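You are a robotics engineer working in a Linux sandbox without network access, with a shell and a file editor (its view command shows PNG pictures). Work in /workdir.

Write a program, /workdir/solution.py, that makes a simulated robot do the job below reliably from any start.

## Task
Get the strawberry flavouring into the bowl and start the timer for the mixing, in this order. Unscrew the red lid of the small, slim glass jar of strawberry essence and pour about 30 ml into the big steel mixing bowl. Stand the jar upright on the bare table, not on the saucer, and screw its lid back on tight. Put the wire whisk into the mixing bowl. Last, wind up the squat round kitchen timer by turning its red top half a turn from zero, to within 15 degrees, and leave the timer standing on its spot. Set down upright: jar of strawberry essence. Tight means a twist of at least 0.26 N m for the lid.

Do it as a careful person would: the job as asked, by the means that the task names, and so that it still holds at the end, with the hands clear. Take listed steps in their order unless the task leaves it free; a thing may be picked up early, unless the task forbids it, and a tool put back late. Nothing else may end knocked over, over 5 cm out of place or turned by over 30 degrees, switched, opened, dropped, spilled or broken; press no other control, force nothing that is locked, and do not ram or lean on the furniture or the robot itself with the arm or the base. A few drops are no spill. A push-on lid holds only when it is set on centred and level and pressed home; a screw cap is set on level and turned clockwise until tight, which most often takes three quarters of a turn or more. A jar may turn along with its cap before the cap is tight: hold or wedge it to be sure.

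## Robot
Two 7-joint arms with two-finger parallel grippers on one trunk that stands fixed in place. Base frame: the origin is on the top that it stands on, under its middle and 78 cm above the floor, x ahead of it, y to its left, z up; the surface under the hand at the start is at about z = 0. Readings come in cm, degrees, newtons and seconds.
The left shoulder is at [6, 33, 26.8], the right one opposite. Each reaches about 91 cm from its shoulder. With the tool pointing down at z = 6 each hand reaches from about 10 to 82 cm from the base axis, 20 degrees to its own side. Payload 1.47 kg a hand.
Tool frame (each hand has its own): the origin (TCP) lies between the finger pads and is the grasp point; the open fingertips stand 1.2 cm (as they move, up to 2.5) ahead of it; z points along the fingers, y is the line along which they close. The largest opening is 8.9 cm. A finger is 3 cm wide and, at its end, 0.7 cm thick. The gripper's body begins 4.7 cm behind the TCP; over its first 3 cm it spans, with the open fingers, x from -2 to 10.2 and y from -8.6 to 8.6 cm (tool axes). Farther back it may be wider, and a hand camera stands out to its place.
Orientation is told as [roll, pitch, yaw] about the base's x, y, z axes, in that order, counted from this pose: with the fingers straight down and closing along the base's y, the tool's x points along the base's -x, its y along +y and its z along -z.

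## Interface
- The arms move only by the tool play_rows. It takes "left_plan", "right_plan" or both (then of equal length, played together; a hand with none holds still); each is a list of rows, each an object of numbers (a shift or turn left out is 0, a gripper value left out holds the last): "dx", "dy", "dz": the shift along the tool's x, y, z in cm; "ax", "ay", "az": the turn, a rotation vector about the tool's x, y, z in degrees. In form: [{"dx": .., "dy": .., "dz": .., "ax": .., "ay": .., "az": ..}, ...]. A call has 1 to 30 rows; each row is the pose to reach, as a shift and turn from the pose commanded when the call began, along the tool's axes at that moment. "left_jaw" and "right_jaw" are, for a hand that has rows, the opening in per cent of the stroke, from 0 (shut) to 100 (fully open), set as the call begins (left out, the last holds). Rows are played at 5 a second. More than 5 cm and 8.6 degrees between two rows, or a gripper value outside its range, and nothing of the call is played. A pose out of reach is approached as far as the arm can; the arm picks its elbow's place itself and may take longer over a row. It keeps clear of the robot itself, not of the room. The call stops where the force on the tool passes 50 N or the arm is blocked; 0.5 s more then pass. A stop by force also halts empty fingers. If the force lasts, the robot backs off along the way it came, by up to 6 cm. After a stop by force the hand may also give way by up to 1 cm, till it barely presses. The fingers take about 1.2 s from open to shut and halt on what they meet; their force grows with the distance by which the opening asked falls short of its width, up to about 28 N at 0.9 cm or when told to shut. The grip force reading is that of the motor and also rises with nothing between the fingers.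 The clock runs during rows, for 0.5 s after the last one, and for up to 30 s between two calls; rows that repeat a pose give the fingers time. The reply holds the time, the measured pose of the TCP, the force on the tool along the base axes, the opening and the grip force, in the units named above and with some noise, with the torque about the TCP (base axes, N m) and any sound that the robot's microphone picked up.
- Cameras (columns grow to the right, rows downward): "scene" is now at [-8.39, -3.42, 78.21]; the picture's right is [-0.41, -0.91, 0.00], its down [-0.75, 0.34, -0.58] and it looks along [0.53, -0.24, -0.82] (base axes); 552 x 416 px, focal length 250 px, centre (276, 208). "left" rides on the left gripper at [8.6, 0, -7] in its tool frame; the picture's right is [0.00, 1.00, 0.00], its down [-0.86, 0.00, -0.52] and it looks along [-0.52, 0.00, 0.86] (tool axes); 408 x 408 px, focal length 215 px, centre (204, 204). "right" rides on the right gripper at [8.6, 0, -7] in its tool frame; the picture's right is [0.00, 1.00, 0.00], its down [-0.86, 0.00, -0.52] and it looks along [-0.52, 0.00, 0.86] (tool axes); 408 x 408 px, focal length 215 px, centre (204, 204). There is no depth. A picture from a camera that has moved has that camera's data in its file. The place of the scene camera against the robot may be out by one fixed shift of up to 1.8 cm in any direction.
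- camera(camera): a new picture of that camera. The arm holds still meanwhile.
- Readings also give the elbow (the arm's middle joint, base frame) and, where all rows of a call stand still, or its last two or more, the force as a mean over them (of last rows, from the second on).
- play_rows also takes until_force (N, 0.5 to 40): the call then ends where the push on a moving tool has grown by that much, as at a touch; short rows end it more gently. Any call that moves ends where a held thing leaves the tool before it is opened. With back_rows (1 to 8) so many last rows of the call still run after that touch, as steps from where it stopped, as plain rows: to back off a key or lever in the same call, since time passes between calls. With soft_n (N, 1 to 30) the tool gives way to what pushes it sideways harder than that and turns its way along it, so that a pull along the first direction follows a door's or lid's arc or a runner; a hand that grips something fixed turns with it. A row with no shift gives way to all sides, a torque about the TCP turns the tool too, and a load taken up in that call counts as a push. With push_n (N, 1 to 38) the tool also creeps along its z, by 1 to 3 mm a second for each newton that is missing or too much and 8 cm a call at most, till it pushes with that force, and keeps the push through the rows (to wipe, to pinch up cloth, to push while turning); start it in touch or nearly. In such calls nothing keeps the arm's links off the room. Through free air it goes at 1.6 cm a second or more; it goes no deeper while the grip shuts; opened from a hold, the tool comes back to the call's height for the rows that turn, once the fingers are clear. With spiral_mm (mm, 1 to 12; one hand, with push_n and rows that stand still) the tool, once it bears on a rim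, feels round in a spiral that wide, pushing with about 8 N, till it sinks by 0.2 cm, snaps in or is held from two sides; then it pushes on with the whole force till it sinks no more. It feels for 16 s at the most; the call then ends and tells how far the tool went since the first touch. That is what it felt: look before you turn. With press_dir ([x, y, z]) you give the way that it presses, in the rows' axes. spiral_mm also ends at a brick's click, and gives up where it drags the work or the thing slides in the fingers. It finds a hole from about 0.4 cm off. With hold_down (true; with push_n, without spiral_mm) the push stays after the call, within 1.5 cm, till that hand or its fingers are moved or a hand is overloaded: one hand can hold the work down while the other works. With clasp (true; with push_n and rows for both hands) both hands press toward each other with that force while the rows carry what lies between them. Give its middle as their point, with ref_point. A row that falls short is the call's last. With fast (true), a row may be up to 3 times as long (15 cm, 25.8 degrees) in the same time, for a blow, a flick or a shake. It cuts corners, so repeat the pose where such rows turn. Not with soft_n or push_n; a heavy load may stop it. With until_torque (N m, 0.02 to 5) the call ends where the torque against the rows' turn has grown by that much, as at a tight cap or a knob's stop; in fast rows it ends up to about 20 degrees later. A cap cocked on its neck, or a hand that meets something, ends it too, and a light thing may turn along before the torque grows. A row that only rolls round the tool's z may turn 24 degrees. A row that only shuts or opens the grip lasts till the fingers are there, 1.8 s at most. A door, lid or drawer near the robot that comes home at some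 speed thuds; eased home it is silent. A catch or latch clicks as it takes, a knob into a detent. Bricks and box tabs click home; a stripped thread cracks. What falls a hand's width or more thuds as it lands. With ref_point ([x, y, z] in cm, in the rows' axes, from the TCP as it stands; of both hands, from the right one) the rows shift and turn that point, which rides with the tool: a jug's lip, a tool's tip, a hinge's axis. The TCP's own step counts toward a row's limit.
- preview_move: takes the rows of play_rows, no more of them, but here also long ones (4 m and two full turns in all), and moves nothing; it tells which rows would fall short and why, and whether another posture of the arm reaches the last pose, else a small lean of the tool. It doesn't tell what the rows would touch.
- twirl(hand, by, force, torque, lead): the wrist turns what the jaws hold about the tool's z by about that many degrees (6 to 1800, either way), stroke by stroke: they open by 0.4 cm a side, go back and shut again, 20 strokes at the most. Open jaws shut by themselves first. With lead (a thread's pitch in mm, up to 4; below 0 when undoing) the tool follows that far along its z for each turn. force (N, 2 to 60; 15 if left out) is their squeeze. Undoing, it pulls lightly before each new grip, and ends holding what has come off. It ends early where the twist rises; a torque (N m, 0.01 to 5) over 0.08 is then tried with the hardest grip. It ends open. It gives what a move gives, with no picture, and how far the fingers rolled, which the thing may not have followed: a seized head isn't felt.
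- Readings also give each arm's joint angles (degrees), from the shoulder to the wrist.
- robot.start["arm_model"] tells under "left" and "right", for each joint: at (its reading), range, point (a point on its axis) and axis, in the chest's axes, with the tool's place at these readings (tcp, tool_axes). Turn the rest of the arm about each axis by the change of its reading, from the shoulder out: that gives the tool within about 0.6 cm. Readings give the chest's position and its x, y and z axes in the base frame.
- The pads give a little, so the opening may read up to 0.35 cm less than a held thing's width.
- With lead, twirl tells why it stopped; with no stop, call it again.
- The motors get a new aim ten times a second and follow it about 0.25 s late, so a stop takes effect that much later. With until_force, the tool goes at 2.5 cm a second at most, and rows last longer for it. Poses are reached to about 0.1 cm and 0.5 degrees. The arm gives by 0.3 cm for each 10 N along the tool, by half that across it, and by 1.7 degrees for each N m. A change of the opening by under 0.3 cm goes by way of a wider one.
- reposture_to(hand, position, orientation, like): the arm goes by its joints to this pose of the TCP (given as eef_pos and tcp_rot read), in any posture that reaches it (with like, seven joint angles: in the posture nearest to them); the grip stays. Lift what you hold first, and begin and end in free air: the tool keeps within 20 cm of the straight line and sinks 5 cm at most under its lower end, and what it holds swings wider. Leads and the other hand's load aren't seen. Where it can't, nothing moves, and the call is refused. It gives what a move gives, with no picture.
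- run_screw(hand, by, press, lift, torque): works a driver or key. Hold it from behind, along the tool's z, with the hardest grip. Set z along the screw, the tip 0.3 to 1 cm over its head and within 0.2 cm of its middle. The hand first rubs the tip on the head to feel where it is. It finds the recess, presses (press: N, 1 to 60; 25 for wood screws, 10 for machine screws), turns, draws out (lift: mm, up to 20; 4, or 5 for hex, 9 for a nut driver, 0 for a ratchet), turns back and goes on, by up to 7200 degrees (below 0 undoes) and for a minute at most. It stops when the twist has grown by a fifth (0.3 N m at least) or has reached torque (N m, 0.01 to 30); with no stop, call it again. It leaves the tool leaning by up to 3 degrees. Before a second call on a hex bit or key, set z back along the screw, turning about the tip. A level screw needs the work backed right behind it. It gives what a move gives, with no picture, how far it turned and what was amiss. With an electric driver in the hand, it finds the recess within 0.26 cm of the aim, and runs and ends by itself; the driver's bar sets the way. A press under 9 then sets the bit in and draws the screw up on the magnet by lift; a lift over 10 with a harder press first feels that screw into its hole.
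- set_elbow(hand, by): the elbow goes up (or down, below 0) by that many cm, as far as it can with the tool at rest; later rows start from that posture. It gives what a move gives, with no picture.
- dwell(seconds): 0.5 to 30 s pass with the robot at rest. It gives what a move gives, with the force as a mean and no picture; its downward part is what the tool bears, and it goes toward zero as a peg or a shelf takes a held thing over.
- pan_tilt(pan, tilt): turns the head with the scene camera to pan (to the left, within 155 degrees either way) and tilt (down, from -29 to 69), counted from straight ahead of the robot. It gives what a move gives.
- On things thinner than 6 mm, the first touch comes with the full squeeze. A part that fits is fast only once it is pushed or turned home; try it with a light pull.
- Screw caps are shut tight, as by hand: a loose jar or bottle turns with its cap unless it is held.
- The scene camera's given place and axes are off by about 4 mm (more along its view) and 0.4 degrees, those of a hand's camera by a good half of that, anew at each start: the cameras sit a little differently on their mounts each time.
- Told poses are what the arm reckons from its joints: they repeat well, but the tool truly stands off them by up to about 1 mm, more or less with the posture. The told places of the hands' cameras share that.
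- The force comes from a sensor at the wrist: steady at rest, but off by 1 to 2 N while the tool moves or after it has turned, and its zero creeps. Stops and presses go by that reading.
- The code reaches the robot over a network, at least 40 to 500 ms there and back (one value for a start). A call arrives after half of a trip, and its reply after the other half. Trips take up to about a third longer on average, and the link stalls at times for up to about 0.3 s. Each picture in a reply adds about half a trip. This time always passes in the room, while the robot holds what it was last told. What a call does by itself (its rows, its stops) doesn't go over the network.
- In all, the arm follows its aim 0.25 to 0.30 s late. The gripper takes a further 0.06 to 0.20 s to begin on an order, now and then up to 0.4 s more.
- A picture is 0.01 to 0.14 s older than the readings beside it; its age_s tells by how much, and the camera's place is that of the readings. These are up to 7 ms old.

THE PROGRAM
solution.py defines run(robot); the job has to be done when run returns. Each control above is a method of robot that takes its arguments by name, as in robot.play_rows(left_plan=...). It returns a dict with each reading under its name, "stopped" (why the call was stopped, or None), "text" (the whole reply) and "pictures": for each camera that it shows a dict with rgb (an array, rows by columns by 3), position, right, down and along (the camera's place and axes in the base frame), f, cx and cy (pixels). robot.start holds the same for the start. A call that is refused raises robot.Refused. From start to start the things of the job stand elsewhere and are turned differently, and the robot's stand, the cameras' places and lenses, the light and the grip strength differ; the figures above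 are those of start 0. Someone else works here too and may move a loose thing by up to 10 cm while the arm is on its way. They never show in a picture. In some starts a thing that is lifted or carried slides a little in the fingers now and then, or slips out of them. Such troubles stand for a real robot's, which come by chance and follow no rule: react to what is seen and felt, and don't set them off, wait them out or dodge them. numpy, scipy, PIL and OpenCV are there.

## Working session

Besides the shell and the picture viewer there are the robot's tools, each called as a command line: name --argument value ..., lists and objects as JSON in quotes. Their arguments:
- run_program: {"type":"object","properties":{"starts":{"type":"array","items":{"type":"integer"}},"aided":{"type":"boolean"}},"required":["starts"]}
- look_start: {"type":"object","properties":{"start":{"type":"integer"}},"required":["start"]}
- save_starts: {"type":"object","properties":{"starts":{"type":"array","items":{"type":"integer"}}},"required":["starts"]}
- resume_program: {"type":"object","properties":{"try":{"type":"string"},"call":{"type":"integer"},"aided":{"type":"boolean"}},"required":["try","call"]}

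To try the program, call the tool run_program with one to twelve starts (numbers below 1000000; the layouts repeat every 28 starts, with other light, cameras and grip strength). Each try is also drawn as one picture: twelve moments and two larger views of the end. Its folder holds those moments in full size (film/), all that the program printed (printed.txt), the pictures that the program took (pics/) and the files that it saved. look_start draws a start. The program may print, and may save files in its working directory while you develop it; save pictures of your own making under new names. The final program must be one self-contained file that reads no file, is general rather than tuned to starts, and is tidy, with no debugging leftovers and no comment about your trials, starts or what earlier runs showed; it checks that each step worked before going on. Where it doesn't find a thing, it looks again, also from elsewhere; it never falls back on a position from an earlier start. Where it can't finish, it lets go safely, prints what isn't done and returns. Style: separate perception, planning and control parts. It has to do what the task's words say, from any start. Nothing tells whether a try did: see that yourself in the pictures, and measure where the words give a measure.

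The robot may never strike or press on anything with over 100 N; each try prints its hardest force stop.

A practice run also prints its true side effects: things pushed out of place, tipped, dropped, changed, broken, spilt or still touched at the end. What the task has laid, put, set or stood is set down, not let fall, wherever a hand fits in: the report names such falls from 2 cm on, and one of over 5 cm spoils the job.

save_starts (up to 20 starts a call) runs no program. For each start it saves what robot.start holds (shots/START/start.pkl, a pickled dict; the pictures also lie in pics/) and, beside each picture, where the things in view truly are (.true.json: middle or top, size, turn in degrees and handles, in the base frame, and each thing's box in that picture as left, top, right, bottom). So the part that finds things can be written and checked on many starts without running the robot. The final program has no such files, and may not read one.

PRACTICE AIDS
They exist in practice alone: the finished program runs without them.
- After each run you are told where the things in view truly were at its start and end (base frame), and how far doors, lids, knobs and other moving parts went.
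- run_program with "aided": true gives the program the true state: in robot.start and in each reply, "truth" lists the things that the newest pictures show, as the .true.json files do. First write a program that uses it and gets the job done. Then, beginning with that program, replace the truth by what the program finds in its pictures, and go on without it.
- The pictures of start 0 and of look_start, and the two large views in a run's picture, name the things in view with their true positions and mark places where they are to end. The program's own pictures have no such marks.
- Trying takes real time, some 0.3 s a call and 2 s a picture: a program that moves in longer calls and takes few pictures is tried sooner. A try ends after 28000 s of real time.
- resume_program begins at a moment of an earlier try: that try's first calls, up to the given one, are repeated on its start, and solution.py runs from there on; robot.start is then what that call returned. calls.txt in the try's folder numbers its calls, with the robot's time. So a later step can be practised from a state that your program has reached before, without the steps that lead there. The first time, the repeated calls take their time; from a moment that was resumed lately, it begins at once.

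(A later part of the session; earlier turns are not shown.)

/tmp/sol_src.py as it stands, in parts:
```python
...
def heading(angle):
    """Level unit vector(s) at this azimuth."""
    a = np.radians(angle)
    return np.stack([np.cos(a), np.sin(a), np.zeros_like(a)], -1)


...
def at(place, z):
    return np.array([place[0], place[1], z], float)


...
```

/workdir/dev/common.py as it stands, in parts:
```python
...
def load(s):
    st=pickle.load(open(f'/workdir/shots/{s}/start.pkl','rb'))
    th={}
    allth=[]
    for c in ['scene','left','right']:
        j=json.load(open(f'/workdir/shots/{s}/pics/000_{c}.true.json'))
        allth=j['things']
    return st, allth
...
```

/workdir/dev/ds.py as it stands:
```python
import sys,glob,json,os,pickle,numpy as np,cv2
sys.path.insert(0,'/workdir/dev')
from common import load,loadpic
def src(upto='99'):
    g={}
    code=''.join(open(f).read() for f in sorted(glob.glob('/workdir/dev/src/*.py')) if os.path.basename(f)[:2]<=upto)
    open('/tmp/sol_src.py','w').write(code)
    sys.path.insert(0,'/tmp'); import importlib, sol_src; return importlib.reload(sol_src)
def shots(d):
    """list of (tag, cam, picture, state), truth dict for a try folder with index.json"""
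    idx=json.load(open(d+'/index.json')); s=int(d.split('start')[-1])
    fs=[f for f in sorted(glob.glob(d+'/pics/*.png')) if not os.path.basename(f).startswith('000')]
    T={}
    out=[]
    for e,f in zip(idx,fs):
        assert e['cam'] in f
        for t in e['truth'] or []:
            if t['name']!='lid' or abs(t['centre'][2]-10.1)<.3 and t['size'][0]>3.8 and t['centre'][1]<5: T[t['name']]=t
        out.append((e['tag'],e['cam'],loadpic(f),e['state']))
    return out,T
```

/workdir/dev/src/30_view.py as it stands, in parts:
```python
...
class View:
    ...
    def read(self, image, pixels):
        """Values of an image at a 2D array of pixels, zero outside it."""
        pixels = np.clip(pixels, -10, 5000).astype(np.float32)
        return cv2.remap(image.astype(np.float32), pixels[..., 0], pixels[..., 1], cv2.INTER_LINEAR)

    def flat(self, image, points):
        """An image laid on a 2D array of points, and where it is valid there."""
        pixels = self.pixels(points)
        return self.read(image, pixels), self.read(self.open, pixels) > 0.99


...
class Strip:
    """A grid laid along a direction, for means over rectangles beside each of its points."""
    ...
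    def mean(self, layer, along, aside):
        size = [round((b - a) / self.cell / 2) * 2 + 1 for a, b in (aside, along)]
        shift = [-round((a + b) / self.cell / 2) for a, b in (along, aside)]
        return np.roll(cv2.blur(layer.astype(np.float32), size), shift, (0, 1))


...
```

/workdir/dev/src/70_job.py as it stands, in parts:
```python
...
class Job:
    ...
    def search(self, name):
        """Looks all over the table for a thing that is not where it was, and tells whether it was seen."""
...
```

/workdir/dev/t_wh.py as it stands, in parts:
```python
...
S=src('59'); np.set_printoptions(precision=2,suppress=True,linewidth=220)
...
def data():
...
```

```bash
cd /workdir && cat dev/src/30_view.py dev/src/60_arm.py
```

```text
# ---------------------------------------------------------------- perception

TABLE = (0.0, 90.0, -45.0, 45.0)      # x and y limits of the part that is looked at
REACH = 13.0                          # how far from its last place a thing is looked for


class View:
    """A picture with its camera, and which of its pixels the robot does not cover."""

    def __init__(self, picture, robot_balls):
        self.rgb = np.asarray(picture["rgb"], np.float32)
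        self.eye = np.array(picture["position"], float)
        self.axes = np.array([picture["right"], picture["down"], picture["along"]], float)
        self.f, self.centre = float(picture["f"]), np.array([picture["cx"], picture["cy"]], float) - 0.5
        height, width = self.rgb.shape[:2]
        v, u = np.mgrid[:height:2, :width:2]
        rays = np.stack([u - self.centre[0], v - self.centre[1], np.full(u.shape, self.f)], -1) @ self.axes
        self.rays = (rays / norm(rays, axis=-1, keepdims=True)).astype(np.float32)
        self.open = ~self.covered(robot_balls + [0, 0, 0, 0.35])
        top = self.rgb[self.open] if self.open.any() else self.rgb.reshape(-1, 3)
        self.rgb /= np.maximum(np.median(top, axis=0), 1.0)
        smooth = cv2.GaussianBlur(self.rgb, (0, 0), 0.7)
        self.red = self.rgb[..., 0] - self.rgb[..., 1:].max(axis=-1)
        self.redness = (smooth[..., 0] - smooth[..., 1:].max(axis=-1)) / (smooth.sum(axis=-1) + 0.15)
        self.colour = np.ptp(smooth, axis=-1) / (smooth.sum(axis=-1) + 0.3)
        self.shade = np.log(smooth.mean(axis=-1) + 0.15)
        self.detail = self.shade - cv2.GaussianBlur(self.shade, (0, 0), 3.0)

    def covered(self, balls):
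        """The pixels that these balls cover."""
        mask = np.zeros(self.rays.shape[:2], bool)
        for *middle, radius in balls:
            line = (middle - self.eye).astype(np.float32)
            if norm(line) > radius + 2.0:
                mask |= self.rays @ line > math.sqrt(line @ line - radius ** 2)
        return mask.repeat(2, 0).repeat(2, 1)[:self.rgb.shape[0], :self.rgb.shape[1]]

    def without(self, posts):
        """This view with the pixels closed that show any of these posts."""
        other, mask = copy.copy(self), np.zeros(self.open.shape, np.uint8)
        for x, y, radius, height in posts:
            corners = lathe((x, y), ((0, radius + 0.5), (height + 0.3, radius + 0.5)))
            ahead = corners[(corners - self.eye) @ self.axes[2] > 1.0]
            if len(ahead) > 2:
                cv2.fillConvexPoly(mask, cv2.convexHull(np.clip(self.pixels(ahead), -9999, 9999).astype(np.int32)), 1)
        other.open = self.open & (mask == 0)
        return other

    def pixels(self, points):
        local = (np.asarray(points, float) - self.eye) @ self.axes.T
        return self.centre + self.f * local[..., :2] / np.maximum(local[..., 2:], 1e-3)

    def read(self, image, pixels):
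        """Values of an image at a 2D array of pixels, zero outside it."""
        pixels = np.clip(pixels, -10, 5000).astype(np.float32)
        return cv2.remap(image.astype(np.float32), pixels[..., 0], pixels[..., 1], cv2.INTER_LINEAR)

    def flat(self, image, points):
        """An image laid on a 2D array of points, and where it is valid there."""
        pixels = self.pixels(points)
        return self.read(image, pixels), self.read(self.open, pixels) > 0.99


def sheet(limits, z, cell):
    """A level grid of points."""
    x, y = np.meshgrid(np.arange(limits[0], limits[1], cell), np.arange(limits[2], limits[3], cell),
                       indexing="ij")
    return np.stack([x, y, np.full(x.shape, z)], -1)


def around(place, reach=REACH):
    return TABLE if place is None else (place[0] - reach, place[0] + reach, place[1] - reach, place[1] + reach)


def within(points, limits, avoid=()):
    """Which points lie inside the limits and outside the (place, radius) circles to avoid."""
    x, y = points[..., 0], points[..., 1]
    inside = (x >= limits[0]) & (x <= limits[1]) & (y >= limits[2]) & (y <= limits[3])
    for place, radius in avoid:
        inside &= np.hypot(x - place[0], y - place[1]) > radius
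    return inside


def stencil(reach, cell):
    n = int(reach / cell) + 1
    return np.mgrid[-n:n + 1, -n:n + 1] * cell


def sweep(image, kernel):
    return cv2.filter2D(image.astype(np.float32), -1, kernel.astype(np.float32), borderType=cv2.BORDER_CONSTANT)


def peak(score, points):
    index = np.unravel_index(np.argmax(score), score.shape)
    return points[index], float(score[index])


def edge_lines(view, points, cell, faint):
    """Edge directions on a level grid as doubled angles (cos, sin), and where they are valid."""
    shade, valid = view.flat(view.shade, points)
    valid = ndimage.binary_erosion(valid, iterations=2)
    gx, gy = np.gradient(cv2.GaussianBlur(shade, (0, 0), 0.6), cell)
    weight = valid / (gx ** 2 + gy ** 2 + faint ** 2)
    return (gx ** 2 - gy ** 2) * weight, 2 * gx * gy * weight, valid


def find_red_top(views, height, radius, near=None):
    """The middle of a round red top of this radius at this height, or None."""
    cell = 0.25
    points = sheet(around(near), height, cell)
    r = np.hypot(*stencil(radius + 1.8, cell))
    disc, ring = r < 0.9 * radius, (r > radius + 0.4) & (r < radius + 1.5)
    total, seen = 0.0, 0.0
    for view in views:
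        red, valid = view.flat(np.clip((view.redness - 0.05) / 0.05, 0, 1), points)
        gaudy, _ = view.flat(np.clip((view.colour - 0.1) / 0.1, 0, 1), points)
        total += sweep(red * valid, disc) / disc.sum() - sweep(gaudy * valid, ring) / ring.sum()
        seen += sweep(valid, disc) / disc.sum()
    place, score = peak(total / (seen + 0.2 * len(views)), points)
    note("red top", height, place, score)  # DEV
    return place if score > 0.4 else None


def fit_red_top(view, top, rings):
    """The middle of a round red top, from its outline on the side away from the table, or None."""
    circle = heading(np.arange(0, 360, 5.0))
    shape = np.vstack([circle * radius + UP * z for z, radius in rings])
    top = np.array(top, float)
    for span in (1.2, 0.5, 0.35):
        middle, scale = view.pixels(top), view.f / ((top - view.eye) @ view.axes[2])
        upward = azimuth(view.pixels(top + UP) - middle)
        normals = heading(upward + np.linspace(-105, 105, 43))[:, :2]
        outline = view.pixels(top + shape)
        contacts = np.argmax(normals @ outline.T, axis=1)
        steps = np.linspace(-span, span, 41) * scale
        probes = outline[contacts][:, None] + steps[None, :, None] * normals[:, None]
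        profile = view.read(view.red, probes)
        inside, outside = profile[:, :8].max(axis=1), profile[:, -3:].mean(axis=1)
        level = (inside + outside) / 2
        last = np.clip(40 - np.argmax(profile[:, ::-1] > level[:, None], axis=1), 0, 39)
        a, b = (profile[np.arange(len(last)), last + k] for k in (0, 1))
        offsets = steps[last] + (steps[1] - steps[0]) * (a - level) / np.maximum(a - b, 1e-6)
        good = (inside > 0.15) & (outside < 0.4 * inside) & (view.read(view.open, probes).min(axis=1) > 0.99)
        if good.sum() < 20:
            return None
        slopes = [np.sum((view.pixels(top + shape[contacts] + 0.01 * axis) - outline[contacts]) * normals, axis=1)
                  for axis in np.eye(3)[:2]]
        A = np.column_stack([100 * slopes[0], 100 * slopes[1], np.full(len(normals), scale)])[good]
        fit = optimize.least_squares(lambda x: A @ x - offsets[good], np.zeros(3), loss="cauchy", f_scale=0.5)
        top[:2] += fit.x[:2]
    note("fit top", top, fit.x[2], np.median(np.abs(fit.fun)) / scale, good.sum())  # DEV
    return top if abs(fit.x[2]) < 0.35 and np.median(np.abs(fit.fun)) < 0.05 * scale else None


def without_bias(sightings, yaws):
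    """From sightings at two yaws: the true place, and the camera's own error, which turns with the hand."""
    first, second = (turn(UP * yaw)[:2, :2] for yaw in yaws)
    bias = at(np.linalg.solve(first - second, (sightings[0] - sightings[1])[:2]), 0.0)
    return sightings[0] - turn(UP * yaws[0]) @ bias, bias


def red_share(view, points):
    """The share of a 2D array of points that looks red."""
    return float((view.flat(view.redness, points)[0] > 0.12).mean())


def lid_share(view, jar, height):
    """How much of the near side of a lid on this jar is seen at this height."""
    side = heading(azimuth(view.eye - jar) + np.linspace(-65, 65, 27)) * LID_RADIUS
    return red_share(view, np.array([at(jar, height + dz) + side for dz in (-0.15, 0.0, 0.15)]))


def puddle_share(view, bowl):
    """How much of the bowl's floor is red."""
    return red_share(view, sheet(around(bowl, 3.0), BOWL_FLOOR, 0.3))


def neck_patterns(view, mouths):
    """What the glass of the open jar's rim and thread looks like, for each supposed middle of its mouth."""
    toward = azimuth(view.eye - mouths.mean(axis=0))
    wall = [heading(toward + np.linspace(-80, 80, 25)) * MOUTH_RADIUS + z * UP for z in np.arange(-1.6, 0, 0.07)]
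    rim = [heading(toward + np.linspace(0, 360, 50)) * (MOUTH_RADIUS + dr) for dr in np.arange(-0.4, 0.3, 0.1)]
    patterns = view.read(view.detail, view.pixels(mouths[:, None] + np.vstack(wall + rim)))
    patterns -= patterns.mean(axis=1, keepdims=True)
    return patterns / (norm(patterns, axis=1, keepdims=True) + 1e-6)


def fit_neck(view, pattern, near):
    """The middle of the mouth whose neck once showed this pattern in the same grip, or None."""
    for reach, cell in ((2.0, 0.06), (0.1, 0.02)):
        mouths = sheet(around(near, reach), JAR_HEIGHT, cell).reshape(-1, 3)
        near, score = peak(neck_patterns(view, mouths) @ pattern, mouths)
    note("neck", near, score)  # DEV
    return near if score > 0.35 else None


def find_rim(views, height, radius, near=None):
    """The middle of a level round rim, or None."""
    cell = 0.4
    points = sheet(around(near, REACH + radius + 1), height, cell)
    x, y = stencil(radius + 1, cell)
    ring = np.exp(-0.5 * ((np.hypot(x, y) - radius + 0.2) / 0.35) ** 2)
    ring /= ring.sum()
    double = 2 * np.arctan2(y, x)
    total, seen = 0.0, 0.0
    for view in views:
        cos, sin, valid = edge_lines(view, points, cell, 0.08)
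        total += sweep(cos, ring * np.cos(double)) + sweep(sin, ring * np.sin(double))
        seen += sweep(valid, ring)
    scores = total / (seen + 0.35) * within(points, around(near))
    place, score = peak(scores, points)
    note("rim", radius, place, score, np.where(norm(points - place, axis=-1) > 3, scores, 0).max())  # DEV
    return place if score > 0.3 else None


class Strip:
    """A grid laid along a direction, for means over rectangles beside each of its points."""

    def __init__(self, middle, bearing, dip, reach, cell):
        along, aside = stencil(reach, cell)[..., None]
        self.points = middle + along * tilted(bearing, dip) + aside * heading(bearing + 90)
        self.cell = cell

    def mean(self, layer, along, aside):
        size = [round((b - a) / self.cell / 2) * 2 + 1 for a, b in (aside, along)]
        shift = [-round((a + b) / self.cell / 2) for a, b in (along, aside)]
        return np.roll(cv2.blur(layer.astype(np.float32), size), shift, (0, 1))


def whisk_likeness(views, strip):
    """From afar, a whisk shows as a bright colourless bar with lengthwise edges, and wires ahead of it."""
    half, shine, layers, seen = WHISK_HANDLE / 2, 0.0, 0.0, 0.0
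    spans = ((0.4 - half, 0), (0, half - 0.4))
    for view in views:
        shade, _ = view.flat(view.shade, strip.points)
        gaudy, _ = view.flat(np.clip((view.colour - 0.06) / 0.08, 0, 1), strip.points)
        crosswise, _, valid = edge_lines(view, strip.points, strip.cell, 0.12)
        contrasts = [strip.mean(shade, span, (-0.6, 0.6)) - strip.mean(shade, span, side)
                     for span in spans for side in ((-2.0, -1.1), (1.1, 2.0))]
        whole = strip.mean(valid, (-half, half), (-2.0, 2.0)) > 0.95
        shine = np.maximum(shine, np.min(contrasts, axis=0) * whole)
        layers, seen = layers + np.array([-crosswise, gaudy * valid]), seen + valid
    lengthwise, gaudy = layers / (np.maximum(seen, 1.5) + 0.3)
    handle = np.minimum(*[strip.mean(lengthwise, span, (-1.2, 1.2)) for span in spans])
    wires = np.minimum(*[strip.mean(lengthwise, (half + a, half + a + 4), (-1.3, 1.3)) for a in (1, 5)])
    marks = np.clip([shine / 0.15, handle / 0.3, wires / 0.12], 0, 1.5)
    return marks.prod(axis=0) ** (1 / 3) - 6 * strip.mean(gaudy, (-half, half), (-3.2, 3.2))


def handle_likeness(view, strip):
    """From close by, the round steel handle shows as strong lengthwise streaks that end at its rear."""
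    half, width = WHISK_HANDLE / 2, (-0.8, 0.8)
    streaks, wires = (-edge_lines(view, strip.points, strip.cell, faint)[0] for faint in (0.7, 0.15))
    gaudy, _ = view.flat(np.clip((view.colour - 0.06) / 0.08, 0, 1), strip.points)
    body = np.sqrt(np.clip([strip.mean(streaks, span, width) for span in ((-half, 0), (0, half))], 0, 1).prod(axis=0))
    flanks = sum(strip.mean(streaks, (-half, half), side) for side in ((-2.4, -1.2), (1.2, 2.4)))
    end = strip.mean(streaks, (-half, 2.5 - half), width) - strip.mean(streaks, (-2.5 - half, -half), width)
    ahead = np.clip(strip.mean(wires, (half + 1, half + 7), (-1.3, 1.3)) / 0.2, 0, 1)
    return (body + (end - flanks) / 2) * ahead - strip.mean(gaudy, (-half, half), width)


def best_strip(measure, middle, reach, cell, bearings, dip=0.0):
    """The place, score and bearing at which a measure of strips is highest."""
    found = []
    for bearing in bearings:
        strip = Strip(middle, bearing, dip, reach + WHISK_HANDLE + 5, cell)
        inside = within(strip.points, TABLE) & ~within(strip.points, TABLE, [(middle, reach)])
        found.append((*peak(np.where(inside, measure(strip), -1), strip.points), bearing))
    return max(found, key=lambda match: match[1])


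def find_whisk(views):
    """The middle of the whisk's handle and the bearing of its head, anywhere on the table, or None."""
    measure = partial(whisk_likeness, views)
    place, score, bearing = best_strip(measure, at((40, 0), HANDLE_HEIGHT), 55, 0.35, range(0, 360, 8))
    note("whisk", place, bearing, score)  # DEV
    if score < 0.9:
        return None
    place, _, bearing = best_strip(measure, place, 2.0, 0.2, bearing + np.arange(-6, 7, 2))
    return place, wrap(bearing)


def fit_whisk(view, near):
    """The middle of the whisk's handle and the bearing of its head in a close view, or None."""
    measure = partial(handle_likeness, view)
    place, score, bearing = best_strip(measure, near, REACH, 0.2, range(0, 360, 8))
    note("whisk fit", place, bearing, score)  # DEV
    if score < 0.22:
        return None
    place, _, bearing = best_strip(measure, place, 1.5, 0.1, bearing + np.arange(-6, 7))
    return place, wrap(bearing)


def shows_whisk(view, middle, axis):
    """Whether a close view shows the whisk's handle on or close by this line."""
    bearings, dip = azimuth(axis) + np.arange(-16, 17, 4), -math.degrees(math.asin(axis[2]))
    note("in bowl", best_strip(partial(handle_likeness, view), middle, 3.5, 0.2, bearings, dip)[1])  # DEV
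    return best_strip(partial(handle_likeness, view), middle, 3.5, 0.2, bearings, dip)[1] > 0.2


def find_clutter(views, known):
    """Posts that cover whatever else lies on the table: places that no view shows smooth and colourless."""
    views, masks = [view.without(known) for view in views], []
    for view in views:
        slope = np.hypot(*np.gradient(cv2.GaussianBlur(view.shade, (0, 0), 1.0)))
        masks.append(ndimage.binary_closing(((slope > 0.025) | (view.colour > 0.075)) & view.open, iterations=2))
    ground = sheet(TABLE, 0.0, 1.0)
    solid = np.zeros(ground.shape[:2], bool)
    for z in np.arange(1.5, CLUTTER_HEIGHT):
        sights = [view.flat(mask, ground + z * UP) for view, mask in zip(views, masks)]
        busy = sum(valid & (share > 0.3) for share, valid in sights)
        solid |= (busy >= 3) & (busy == sum(valid for _, valid in sights))
    solid &= within(ground, TABLE, [(place, place[2] + 3.5) for place in known])
    solid = ndimage.binary_opening(ndimage.binary_fill_holes(solid), np.ones((2, 2)))
    return np.array([post(place, 1.2, CLUTTER_HEIGHT) for place in ground[::2, ::2][solid[::2, ::2]]]).reshape(-1, 4)

# ---------------------------------------------------------------- control: arms


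class Arm:
    """One arm. Poses are absolute; aim is the pose that was last commanded, load the width of what is held."""

    def __init__(self, rig, hand):
        self.rig, self.hand = rig, hand
        self.linkage = Linkage(rig.robot.start, hand)
        self.aim, self.load = self.pose, 0.0

    @property
    def other(self):
        return next(arm for arm in self.rig.arms.values() if arm is not self)

    @property
    def pose(self):
        return pose_in(self.rig.reading, self.hand)

    @property
    def joints(self):
        return np.array(self.rig.reading[self.hand + "_joint angles"], float)

    @property
    def yaw(self):
        return self.linkage.yaw(self.pose, self.joints)

    @property
    def opening(self):
        return self.rig.reading[self.hand + "_gripper_width"]

    @property
    def force(self):
        """The force on the tool, as a mean where the call gives one."""
        reading = self.rig.reading
        return np.array(reading.get(self.hand + "_mean force") or reading[self.hand + "_wrist_force"], float)

    @property
    def twist(self):
        """Counter-clockwise torque on the tool about the vertical."""
        return self.rig.reading[self.hand + "_moment"][2]

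    def balls(self):
        return self.linkage.balls(self.joints, self.opening)

    def off(self, pose):
        """How far the tool is from a pose, in cm and degrees."""
        now = self.pose
        return norm(now.p - pose.p), norm(rotvec(now.R.T @ pose.R))

    def play(self, poses, opening=None, **options):
        """Plays the poses as rows and tells why they were stopped, or None."""
        options = {name: value for name, value in options.items() if value is not None}
        hand, other = hand_balls(self.opening), self.other.balls()
        if min(ball_gap(placed(hand, pose), other) for pose in poses) < -0.5:
            return "the other arm is in the way"
        if opening is not None:
            self.load = 0.0
            options[self.hand + "_jaw"] = min(100.0, 100.0 * opening / FULL_OPENING)
        for first in range(0, len(poses), 30):
            part, (p, R) = poses[first:first + 30], self.aim
            rows = [dict(zip(("dx", "dy", "dz", "ax", "ay", "az"),
                             np.r_[R.T @ (pose.p - p), rotvec(R.T @ pose.R)].tolist())) for pose in part]
            stopped = self.rig.call("play_rows", **{self.hand + "_plan": rows}, **options)
            if self.opening < self.load / 2:
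                self.load = 0.0
                raise Slipped(f"the {self.hand} hand lost what it held")
            if stopped:
                return stopped
            self.aim = part[-1]
            distance, angle = self.off(self.aim)
            if distance > 1.2 or angle > 4:
                self.aim = self.pose
                return f"{distance:.1f} cm and {angle:.0f} degrees short"
        return None

    def attempt(self, *waypoints, step=3.0, angle=7.0, rest=0, **options):
        poses = between(self.aim, waypoints, step, angle)
        return self.play(poses + poses[-1:] * rest, **options)

    def move(self, *waypoints, **options):
        stopped = self.attempt(*waypoints, **options)
        if stopped:
            raise Trouble(f"the {self.hand} hand did not get to its place ({stopped})")

    def swivel(self, yaw, point):
        """Rolls the open hand, which points down, to a yaw, and then sets it at the point."""
        by = yaw - self.linkage.yaw(self.aim, self.joints)
        spins = np.linspace(0, by, 1 + math.ceil(abs(by) / 20))
        poses = [Pose(self.aim.p, self.aim.R @ turn(-spin * UP)) for spin in spins]
        stopped = self.play(poses[1:] + between(poses[-1], [Pose(point, downward(yaw))] * 2, 2, 7))
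        if stopped:
            raise Trouble(f"the {self.hand} hand could not roll ({stopped})")

    def press(self, force):
        """Bears down with this force on what the fingers hold, and gives way to the sides."""
        slack = self.force
        for _ in range(4):
            excess = self.force - slack - force * UP
            if norm(excess) > 1.5:
                self.move(shifted(self.aim, np.clip(excess * (0.025, 0.025, 0.04), -0.4, 0.4)), rest=2)

    def feel_down(self, depth, force=3.0):
        """Sinks by up to depth cm and tells whether it touched."""
        return self.attempt(shifted(self.aim, -depth * UP), step=0.2, until_force=force) is not None

    def feel_round(self, width):
        """Presses what the hand holds into a fit that is up to width cm off."""
        self.play([self.aim] * 2, push_n=8, spiral_mm=10 * width)
        self.aim = self.pose

    def set_fingers(self, opening):
        self.play([self.aim], opening=opening)

    def grip(self, width):
        """Shuts the fingers and tells whether a thing of this width is between them."""
        self.set_fingers(0.0)
        self.load = width if self.holds(width) else 0.0
        return self.holds(width)

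    def holds(self, width):
        return width - 0.45 < self.opening < width + 0.3

    def hover(self):
        """Goes straight up, clear of the things."""
        if self.aim.p[2] < HOVER_HEIGHT - 0.5:
            self.move(Pose(at(self.aim.p, HOVER_HEIGHT), self.aim.R))

    def rise(self):
        """Goes up to the travelling height, drawing in where the reach asks for it."""
        self.hover()
        if self.aim.p[2] < TRAVEL_HEIGHT - 2:
            self.move(doorway(self.linkage, self.aim), step=4.0)

    def fly(self, pose, posture=None, opening=FULL_OPENING):
        """Takes the empty hand over everything on the table to a pose above it."""
        entry = doorway(self.linkage, pose)
        if posture is None:
            posture = next(iter(self.linkage.postures(entry)), None)
        if posture is None:
            raise Trouble(f"the {self.hand} arm cannot reach {np.round(pose.p)}")
        self.rise()
        like = self.linkage.solve(entry, posture)
        self.reposture(entry, posture if like is None else like)
        self.move(pose, step=4.0, rest=1, opening=opening)

    def reposture(self, pose, like):
        angles = Rotation.from_matrix(pose.R @ FINGERS_DOWN).as_euler("xyz", degrees=True)
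        stopped = self.rig.call("reposture_to", hand=self.hand, position=pose.p.tolist(),
                                orientation=angles.tolist(), like=like.tolist())
        self.aim = self.pose
        if stopped:
            raise Trouble(f"the {self.hand} arm was stopped on its way ({stopped})")

    def let_go(self):
        """Sets down what the hand still holds, opens the fingers and rises."""
        if self.load:
            self.feel_down(self.aim.p[2])
        self.set_fingers(self.opening + 3)
        self.rise()

    def park(self):
        if np.abs(self.joints - PARKED).max() > 10:
            self.rise()
            self.reposture(self.linkage.forward(PARKED)[0], PARKED)

    def look(self):
        """The view from this hand. The other arm is left in it, as it may be behind what is looked at."""
        return self.rig.look(self.hand, [self])


class Rig:
    """The robot with its newest reading."""

    def __init__(self, robot):
        self.robot, self.reading = robot, robot.start
        self.arms = {hand: Arm(self, hand) for hand in HANDS}

    def call(self, name, **arguments):
        try:
            self.reading = getattr(self.robot, name)(**arguments)
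        except self.robot.Refused as refusal:
            raise Trouble(f"{name} was refused ({refusal})") from refusal
        if self.reading["stopped"]:
            for arm in self.arms.values():
                arm.aim = arm.pose
        return self.reading["stopped"]

    def look(self, camera, hiding=None):
        picture = self.robot.camera(camera=camera)["pictures"][camera]
        return View(picture, np.vstack([arm.balls() for arm in hiding or self.arms.values()]))
```

```bash
cd /workdir && grep -v "    T " runs/018_start98/log.txt | cut -c1-200 | sed -n '/^ *20[7-9]/,/^ *21[6]/p' | head -40; echo; grep -v "    T " runs/018_start58/log.txt | cut -c1-200 | sed -n '/^ *17[3-9]/,/^ *18[2]/p' | head -30; grep "    T " runs/018_start98/log.txt | tail -12 | cut -c1-260
```

```text
207 431.2 play {'right_jaw': 100.0} R [38.78,11.37,21.05] [0.0,15.0,179.8] w8.88 g0.1 F[-1.5,-1.0,-0.9] M[0.31,-0.19,0.08] q[56,11,2,109,-16,53,67]
208 pic right
  . whisk fit [40.74 11.53  1.4 ] 0 0.53
209 434.6 play {'right_jaw': 100.0} R [38.68,11.42,11.09] [-0.3,15.1,179.8] w8.88 g0.0 F[-1.4,-1.6,-1.1] M[0.4,-0.19,0.11] q[56,19,1,116,-21,39,73]
210 pic right
  . whisk fit [40.64 11.53  1.4 ] 0 0.48
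211 437.5 play {'right_jaw': 56.31} R [38.5,11.33,6.12] [-0.2,15.1,-179.2] w5.0 g0.1 F[-1.7,-1.2,-1.0] M[0.34,-0.23,0.08] q[57,24,0,118,-24,32,75]
212 439.8 play {'until_force': 6} R [38.57,11.3,3.71] [-0.2,15.1,-179.3] w5.0 g0.1 F[0.3,-0.9,1.8] M[-0.02,0.0,-0.04] q[57,27,-1,118,-25,29,77]
    STOP stopped in row 7 (right hand): the force on the tool changed by as much as was asked; the commanded pose now lies on the row's line, as far along as t
213 440.8 play {'right_jaw': 56.31} R [38.56,11.33,3.71] [-0.2,15.1,-179.3] w5.0 g0.1 F[0.77,-1.26,1.67] M[-0.03,0.03,-0.06] q[57,27,-1,118,-25,29,77]
214 442.8 play  R [38.51,11.32,20.98] [-0.2,15.0,-179.2] w5.0 g0.1 F[0.3,-0.1,0.0] M[0.01,0.04,0.01] q[55,10,3,110,-17,52,67]
  . whisk plans 30 1.99
  . whisk plan right 75 17.31
215 444.9 play  R [38.5,11.28,33.9] [-0.2,15.0,-179.2] w5.0 g0.0 F[0.2,0.1,-0.2] M[-0.03,0.02,0.0] q[54,7,5,94,-14,72,62]
216 446.0 repo  R [38.35,11.41,34.03] [-0.2,15.0,-179.2] w5.0 g0.0 F[0.3,0.2,-0.3] M[-0.02,0.03,-0.01] q[55,7,5,93,-14,72,62]

173 322.2 play {'right_jaw': 100.0} R [43.18,14.86,20.97] [0.1,25.1,178.0] w8.89 g0.0 F[-1.0,0.2,0.2] M[-0.03,-0.12,-0.04] q[56,19,2,101,-29,51,78]
174 pic right
  . whisk fit [45.87 14.53  1.4 ] 0 0.37
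175 325.1 play {'right_jaw': 100.0} R [43.28,14.57,10.95] [0.2,25.1,-179.2] w8.89 g0.1 F[-0.9,0.2,0.1] M[-0.02,-0.13,-0.05] q[56,26,1,108,-36,38,83]
176 pic right
  . whisk fit [45.97 14.43  1.4 ] 0 0.35
177 327.6 play {'right_jaw': 56.31} R [43.2,14.35,5.98] [0.3,24.9,176.9] w5.02 g0.1 F[-1.1,0.0,0.3] M[0.0,-0.14,-0.03] q[58,32,-2,107,-38,35,91]
178 329.3 play {'until_force': 6} R [43.24,14.49,4.83] [-0.1,25.0,176.6] w5.02 g0.4 F[0.5,0.4,1.5] M[0.05,-0.03,-0.02] q[59,33,-2,107,-39,33,92]
    STOP stopped in row 6 (right hand): the force on the tool changed by as much as was asked; the commanded pose now lies on the row's line, as far along as t
179 330.1 play {'right_jaw': 56.31} R [43.16,14.41,4.81] [-0.1,25.0,176.6] w5.02 g0.6 F[0.73,0.67,2.04] M[0.05,-0.01,-0.03] q[59,33,-2,107,-39,33,92]
180 331.9 play  R [43.17,14.36,20.84] [0.1,25.0,176.8] w5.02 g0.0 F[0.1,0.4,0.1] M[-0.06,0.0,-0.02] q[56,18,2,102,-29,52,79]
  . whisk plans 21 3.17
  . whisk plan right 65 19.24
181 333.8 play  R [42.81,13.8,33.9] [0.1,25.0,176.8] w5.02 g0.1 F[-0.2,0.2,-0.4] M[-0.03,-0.06,-0.01] q[56,13,4,88,-25,69,70]
182 334.6 repo  R [42.87,13.96,34.03] [0.1,25.0,176.8] w5.02 g0.1 F[-0.1,0.1,-0.3] M[-0.02,-0.03,0.0] q[56,13,4,87,-25,69,70]
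    T lid [13.9, -2.4, 9.5] -130.0 0
    T jar [13.9, -2.5, 5.0] -86.0 0
    T lid [13.9, -2.4, 9.5] -132.0 0
    T lid [13.9, -2.4, 9.5] -135.0 0
    T lid [13.9, -2.4, 9.5] -138.0 0
    T lid [13.9, -2.4, 9.5] -141.0 0
    T jar [13.9, -2.5, 5.0] -87.0 0
    T lid [13.9, -2.4, 9.5] -144.0 0
    T jar [13.9, -2.5, 5.0] -86.0 0
    T lid [13.9, -2.5, 9.5] -143.0 0
    T whisk [48.7, 11.6, 2.7] 1.0 0
    T whisk [47.8, 11.9, 2.7] 1.0 0
```

```bash
cd /workdir && ls runs/018_start98 | head; grep -n -i "moved\|someone" runs/018_start98/*.txt | head; cat dev/wrap.py | head -70
```

```text
calls.txt
film
film.png
index.json
log.txt
pics
printed.txt
solution.py


class _Spy:
    NAMES = {'jar of strawberry essence': 'jar', 'steel mixing bowl': 'bowl', 'whisk': 'whisk', 'dial': 'dial', 'kitchen timer': 'timer', 'lid': 'lid', 'saucer': 'saucer'}
    def __init__(s, robot):
        import json
        s.r, s.start, s.Refused, s.n, s.T, s.idx, s.last = robot, robot.start, robot.Refused, 0, {}, [], robot.start
        s.f = open('log.txt', 'w'); LOGFILE.append(s.f); s.truth(robot.start)
    def truth(s, r):
        for t in r.get('truth') or []:
            k = s.NAMES.get(t['name'])
            if k is None or (k == 'lid' and t['size'][0] < 3.8 and t['centre'][1] > 5): continue
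            v = (t['centre'], t.get('yaw', t.get('now')), t.get('tilt'))
            if s.T.get(k) != v: s.T[k] = v; print('    T', k, *v, file=s.f)
    def __getattr__(s, name):
        def call(**k):
            import json
            try: r = getattr(s.r, name)(**k)
            except s.Refused as e:
                s.n += 1; print(s.n, name, 'REFUSED', e, file=s.f, flush=True); raise
            s.n += 1
            if name == 'camera':
                print(s.n, 'pic', k['camera'], file=s.f)
                s.idx.append(dict(tag=str(s.n), cam=k['camera'], truth=r.get('truth'), state={a: b for a, b in s.last.items() if a not in ('pictures', 'truth', 'text', 'arm_model')}))
                json.dump(s.idx, open('index.json', 'w'))
            elif 'time' in r:
                s.last = r
                hs = [h for h in HANDS if h + '_plan' in k or k.get('hand') == h] or []
                o = {a: (round(b, 2) if isinstance(b, float) else b) for a, b in k.items() if a not in ('left_plan', 'right_plan', 'like', 'position', 'orientation', 'hand')}
                print(s.n, r['time'], name[:4], o or '', *[f"{h[0].upper()} {r[h+'_eef_pos']} {r[h+'_tcp_rot']} w{r[h+'_gripper_width']} g{r[h+'_grasp_force']} F{r.get(h+'_mean force') or r[h+'_wrist_force']} M{r[h+'_moment']} q{[round(x) for x in r[h+'_joint angles']]}".replace(', ', ',') for h in hs], file=s.f)
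            if r.get('stopped'): print('    STOP', r['stopped'][:150], file=s.f)
            x = [l for l in r['text'].split('\n') if l and not l.startswith(('time', 'left_', 'right_', 'chest', 'head', 'taken', 'stopped')) and 'joints allow' not in l]
            if x and name != 'camera': print('    TEXT', x, file=s.f)
            s.truth(r); s.f.flush()
            return r
        return call

_run = run
def run(robot):
    _run(_Spy(robot))
```

```bash
cd /workdir && cat > dev/t_lat.py <<'EOF'
import glob, re, json, numpy as np, sys
out=[]
for d in sorted(glob.glob('runs/01[3-9]_start*')+glob.glob('runs/02*_start*')):
    try: L=open(d+'/log.txt').read().split('\n')
    except: continue
    w=None; on=False
    for l in L:
        m=re.match(r'    T whisk \[(.*?)\] (\S+)',l)
        if m: w=(np.array(eval(m[1])),float(m[2]))
        if 'STEP put the whisk' in l: on=True
        if on and "{'until_force': 6}" in l and w is not None:
            m=re.search(r'([LR]) \[(.*?)\] \[(.*?)\]',l)
            p=np.array(eval(m[2])); r=eval(m[3]); a=np.radians(w[1])
            n=np.array([-np.sin(a),np.cos(a),0])
            out.append((d[5:],m[1],round(float((p-w[0])@n),2),round((r[2]-w[1])%360-180,1),p[2])); break
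print([(o[0][4:].replace('start',''),o[1],o[2],o[3]) for o in out])
x=np.array([o[2] for o in out]); print(len(x),x.mean(),x.std(),np.abs(x).max())
EOF
python dev/t_lat.py; cat dev/build.sh; cat dev/ed.py; ls dev
```

```text
[('56', 'R', -0.55, 1.9), ('58', 'R', -0.14, 1.0), ('61', 'R', -0.67, 0.2), ('67', 'R', -0.46, 0.2), ('68', 'R', -0.46, -0.2), ('70', 'R', -0.55, 0.9), ('71', 'R', -0.37, 0.9), ('72', 'R', -0.31, 0.7), ('73', 'R', -0.35, 0.1), ('74', 'R', -0.42, 2.1), ('75', 'R', -0.09, -0.4), ('75', 'R', -0.06, 0.2), ('76', 'R', -0.61, -0.4), ('77', 'R', -0.1, 2.2), ('80', 'R', -0.35, 0.0), ('83', 'R', -0.33, 0.1), ('85', 'R', -0.46, 0.7), ('88', 'R', -0.55, 0.1), ('89', 'R', -0.42, -0.2), ('91', 'R', -0.09, -2.3), ('92', 'R', -0.44, -1.2), ('58', 'R', -0.24, -4.4), ('73', 'R', -0.6, -4.0), ('81', 'R', -0.85, -4.9), ('87', 'R', -0.79, -2.9), ('88', 'R', -0.35, 1.6), ('93', 'R', -0.37, 0.3), ('94', 'R', -0.32, 0.7), ('95', 'R', -0.47, 1.0), ('96', 'R', -0.4, -1.9), ('97', 'R', -0.68, -4.2), ('98', 'R', -0.44, -0.3), ('99', 'R', -0.55, 0.9)]
33 -0.4193939393939394 0.1912469353121753 0.85
#!/bin/bash
# build.sh dev | final
cd /workdir
if [ "$1" = final ]; then cat dev/src/*.py | grep -v '# DEV$' > solution.py; else cat dev/src/*.py dev/wrap.py > solution.py; fi
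python -m py_compile solution.py && wc -l solution.py
def sub(f,*pairs):
    p='/workdir/dev/src/'+f; s=open(p).read()
    for a,b in zip(pairs[::2],pairs[1::2]):
        assert s.count(a)==1,(s.count(a),a)
        s=s.replace(a,b)
    open(p,'w').write(s)
def cut(f,a,b,new):
    p='/workdir/dev/src/'+f; s=open(p).read(); i=s.index(a); j=len(s) if b is None else s.index(b,i+1)
    open(p,'w').write(s[:i]+new+s[j:])
base.py
build.sh
c1.py
c2.py
common.py
crop.py
ds.py
ed.py
kin.py
last.sh
mont.py
notes.sh
pics.py
slides.py
src
t_find.py
t_hull.py
t_inb.py
t_lat.py
t_lv.py
t_lv2.py
t_neck.py
t_plan.py
t_red.py
t_red2.py
t_red3.py
t_tab.py
t_wh.py
t_wh2.py
v1.py
v2.py
wrap.py
x1.py
x2.py
x3.py
x4.py
x5.py
x6.py
x7.py
```

```bash
cd /workdir && cat > dev/t_lat2.py <<'EOF'
import glob, json, numpy as np
from scipy.spatial.transform import Rotation as Ro
o=[]
for d in sorted(glob.glob('runs/01[3-9]_start*')):
    try: I=json.load(open(d+'/index.json'))
    except: continue
    for e in I:
        s=e['state']
        if e['cam']=='right' and 1.7<s['right_gripper_width']<2.5:
            for t in e['truth'] or []:
                if t['name']=='whisk':
                    R=Ro.from_euler('xyz',s['right_tcp_rot'],degrees=True).as_matrix()@np.diag([-1,1,-1])
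                    v=R.T@(np.array(t['centre'])-s['right_eef_pos'])
                    o.append((d[-2:],round(v[1],2),round(float((t['yaw']-s['right_tcp_rot'][2])%360-180),1)))
print(o); print(np.mean([x[1] for x in o]),np.std([x[1] for x in o]))
EOF
python dev/t_lat2.py
```

```text
[('56', np.float64(-0.12), -0.9), ('56', np.float64(-0.08), -0.7), ('56', np.float64(-0.14), -0.9), ('58', np.float64(-0.17), -1.0), ('58', np.float64(-0.1), -0.2), ('58', np.float64(-0.15), -0.4), ('61', np.float64(-0.19), -0.1), ('61', np.float64(-0.12), -0.6), ('61', np.float64(-0.12), -0.8), ('67', np.float64(-0.11), -0.2), ('67', np.float64(-0.13), -0.4), ('67', np.float64(-0.1), -0.9), ('68', np.float64(-0.1), -0.7), ('68', np.float64(-0.14), -1.1), ('68', np.float64(-0.1), -1.2), ('70', np.float64(-0.27), -1.0), ('70', np.float64(-0.07), -0.1), ('70', np.float64(0.01), -0.2), ('71', np.float64(-0.12), -0.9), ('71', np.float64(-0.19), -0.4), ('71', np.float64(-0.15), -1.4), ('72', np.float64(-0.18), -0.7), ('72', np.float64(-0.16), -0.1), ('72', np.float64(-0.12), -0.3), ('73', np.float64(-0.11), -0.2), ('73', np.float64(-0.1), -0.7), ('73', np.float64(-0.12), -0.4), ('74', np.float64(-0.06), -1.1), ('74', np.float64(-0.03), -0.2), ('74', np.float64(-0.04), -1.2), ('75', np.float64(-0.12), -0.6), ('75', np.float64(-0.06), -0.9), ('75', np.float64(-0.12), -1.0), ('75', np.float64(-0.04), -0.6), ('76', np.float64(-0.12), -0.3), ('77', np.float64(0.05), -1.5), ('80', np.float64(-0.01), -0.7), ('83', np.float64(-0.16), -0.9), ('85', np.float64(-0.12), -0.1), ('88', np.float64(-0.08), -0.4), ('89', np.float64(-0.02), -1.1), ('91', np.float64(-0.25), -0.6), ('92', np.float64(-0.07), -0.4), ('73', np.float64(-0.09), -0.2), ('81', np.float64(-0.19), -0.1), ('87', np.float64(0.04), 0.1), ('88',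 np.float64(-0.14), -0.4), ('93', np.float64(-0.06), -0.7), ('94', np.float64(-0.13), -0.8), ('95', np.float64(-0.13), -0.8), ('96', np.float64(-0.14), -0.4), ('97', np.float64(-0.25), -0.3), ('99', np.float64(-0.11), -0.8)]
-0.11132075471698114 0.06392913930486309
```

```bash
cd /workdir && cat dev/t_wh.py | head -50; sed -n 1,25p dev/t_neck.py; cat dev/notes.sh; cat dev/src/01_dev.py
```

```text
import sys,re,time; sys.path.insert(0,'/workdir/dev')
from ds import *
S=src('59'); np.set_printoptions(precision=2,suppress=True,linewidth=220)
st0=load(0)[0]; LK={h:S.Linkage(st0,h) for h in S.HANDS}
def view(p,state,hands):
    return S.View(p,np.vstack([LK[h].balls(np.array(state[h+'_joint angles'],float),state[h+'_gripper_width']) for h in hands]))
def data():
    out=[]
    for d in sorted(glob.glob('/workdir/runs/01[2-9]_*')+glob.glob('/workdir/runs/0[2-9]*')):
        if not os.path.exists(d+'/index.json'): continue
        log=open(d+'/log.txt').read()
        if 'STEP put' not in log: continue
        tags=re.findall(r'\n(\d+) pic (?:left|right)\n(?:    T.*\n)*  \. whisk [\[f]',log.split('STEP put')[1])
        idx=json.load(open(d+'/index.json')); fs=[f for f in sorted(glob.glob(d+'/pics/*.png')) if not os.path.basename(f).startswith('000')]
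        for e,f in zip(idx,fs):
            w=[t for t in e['truth'] or [] if t['name']=='whisk']
            if e['tag'] in tags[:3] and w: out.append((d[-11:]+':'+e['tag'],view(loadpic(f),e['state'],[e['cam']]),np.array(w[0]['centre']),w[0]['yaw'],e['state'][e['cam']+'_eef_pos'][2]))
    return out
if __name__=='__main__':
    D=data(); ims=[]
    for n,v,c,yaw,z in D:
        s=S.Strip(c-[8,0,0],1.4,0,16,0.1); rgb,valid=v.flat(v.shade,s.points)
        im=np.clip((np.exp(rgb)-.15)*150,0,255).astype(np.uint8)[70:,120:200][::-1].copy(); cv2.putText(im,n.split('start')[1],(2,12),0,.35,255); ims.append(im)
    print(len(ims)); ims=ims[:30]; ims+=[ims[0]*0]*(-len(ims)%15)
    cv2.imwrite('/tmp/m.png',np.vstack([np.hstack(ims[i:i+15]) for i in range(0,len(ims),15)]))
import sys; sys.path.insert(0,'/workdir/dev')
from ds import *
S=src('59'); np.set_printoptions(precision=2,suppress=True,linewidth=220)
def mouth_scores(view,mouths):
    toward=S.azimuth(view.eye-mouths.mean(axis=0))
    busy=cv2.GaussianBlur(np.abs(view.detail),(0,0),1.0)
    def ring(radii,angles):
        pts=np.vstack([S.heading(toward+angles)*r for r in radii])
        return np.log(view.read(busy,view.pixels(mouths[:,None]+pts))+0.02).mean(axis=1)
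    far=np.linspace(80,280,41)
    return ring((1.4,1.5,1.6),np.arange(0,360,6))-ring((1.9,2.05),far)
def views(d):
    idx=json.load(open(d+'/index.json')); fs=[f for f in sorted(glob.glob(d+'/pics/*.png')) if not os.path.basename(f).startswith('000')]
    return {e['tag']:(f,e) for e,f in zip(idx,fs)}
if __name__=='__main__':
  for a in sys.argv[1:]:
    d,tags=a.split(':'); m=views('/workdir/runs/'+d.replace('_','_start'))
    for t in tags.split(','):
        f,e=m[t]; v=S.View(loadpic(f),np.zeros((0,4)))
        c=np.array([x['centre'] for x in e['truth'] if x['name'].startswith('jar')][0])
        ms=S.sheet(S.around(c,3.0),10.0,0.08).reshape(-1,3); sc=mouth_scores(v,ms); p,s=S.peak(sc,ms)
        print(d,t,'err',(p-c)[:2],'score %.2f'%s,'second %.2f'%sc[np.linalg.norm(ms-p,axis=1)>0.8].max())
#!/bin/bash
# notes.sh run [starts] : compact notes of each try
r=$1; shift
ds=""; if [ $# = 0 ]; then ds=$(ls -d /workdir/runs/${r}_start*); else for s in "$@"; do ds="$ds /workdir/runs/${r}_start$s"; done; fi
for d in $ds; do echo "== ${d##*start}: $(grep -E '^  \. |REFUSED' $d/log.txt | grep -v -E 'fit top|\. roll |red top|\. rim |\. pour |whisk plans|puddle before 0.00|\. hold |STEP' | sed -E 's/^  \. //; s/centred ([a-z]+) \[[^]]*\] \[[^]]*\]/c-\1/; s/ +/ /g; s/\[ /[/g; s/(mouth|neck) \[[^]]*\]/\1/; s/\.00\b//g; s/residual/res/' | cut -c1-110 | tr '\n' ';')"; done
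LOG = []  # DEV
def note(*a):  # DEV
    with np.printoptions(precision=2, suppress=True, linewidth=250):  # DEV
        line = ' '.join('%.2f' % x if isinstance(x, float) else str(x) for x in a)  # DEV
    LOG.append(line)  # DEV
    if LOGFILE: print('  .', line, file=LOGFILE[0], flush=True)  # DEV
LOGFILE = []  # DEV
```

```bash
cd /workdir && export OMP_NUM_THREADS=1 && cat > dev/t_wh3.py <<'EOF'
from t_wh import *
import pickle
D=[d for d in data() if d[4]<13 and d[0][:3]>='013']
print(len(D))
ims=[]
for n,v,c,yaw,z in D:
    ax=S.heading(yaw+0.6); mid=S.at(c-8*ax-0.11*S.heading(yaw+90),1.4)
    s=S.Strip(mid,yaw+0.6,0,16,0.05); sh,valid=v.flat(v.shade,s.points); k=sh.shape[0]//2
    im=np.clip((np.exp(sh)-.15)*130,0,255).astype(np.uint8)[k-140:k+240,k-45:k+46][::-1,::-1].copy()
    im=cv2.cvtColor(im,cv2.COLOR_GRAY2BGR); im[::12,23]=im[::12,67]=(0,0,255)
    cv2.putText(im,n.split('start')[1],(2,12),0,.4,(0,255,255)); ims.append(im)
ims=ims[:42]; ims+=[ims[0]*0]*(-len(ims)%14)
cv2.imwrite('/tmp/m.png',np.vstack([np.hstack(ims[i:i+14]) for i in range(0,len(ims),14)]))
EOF
rm -f /tmp/m.png; cd dev && python t_wh3.py
```

```text
33
```

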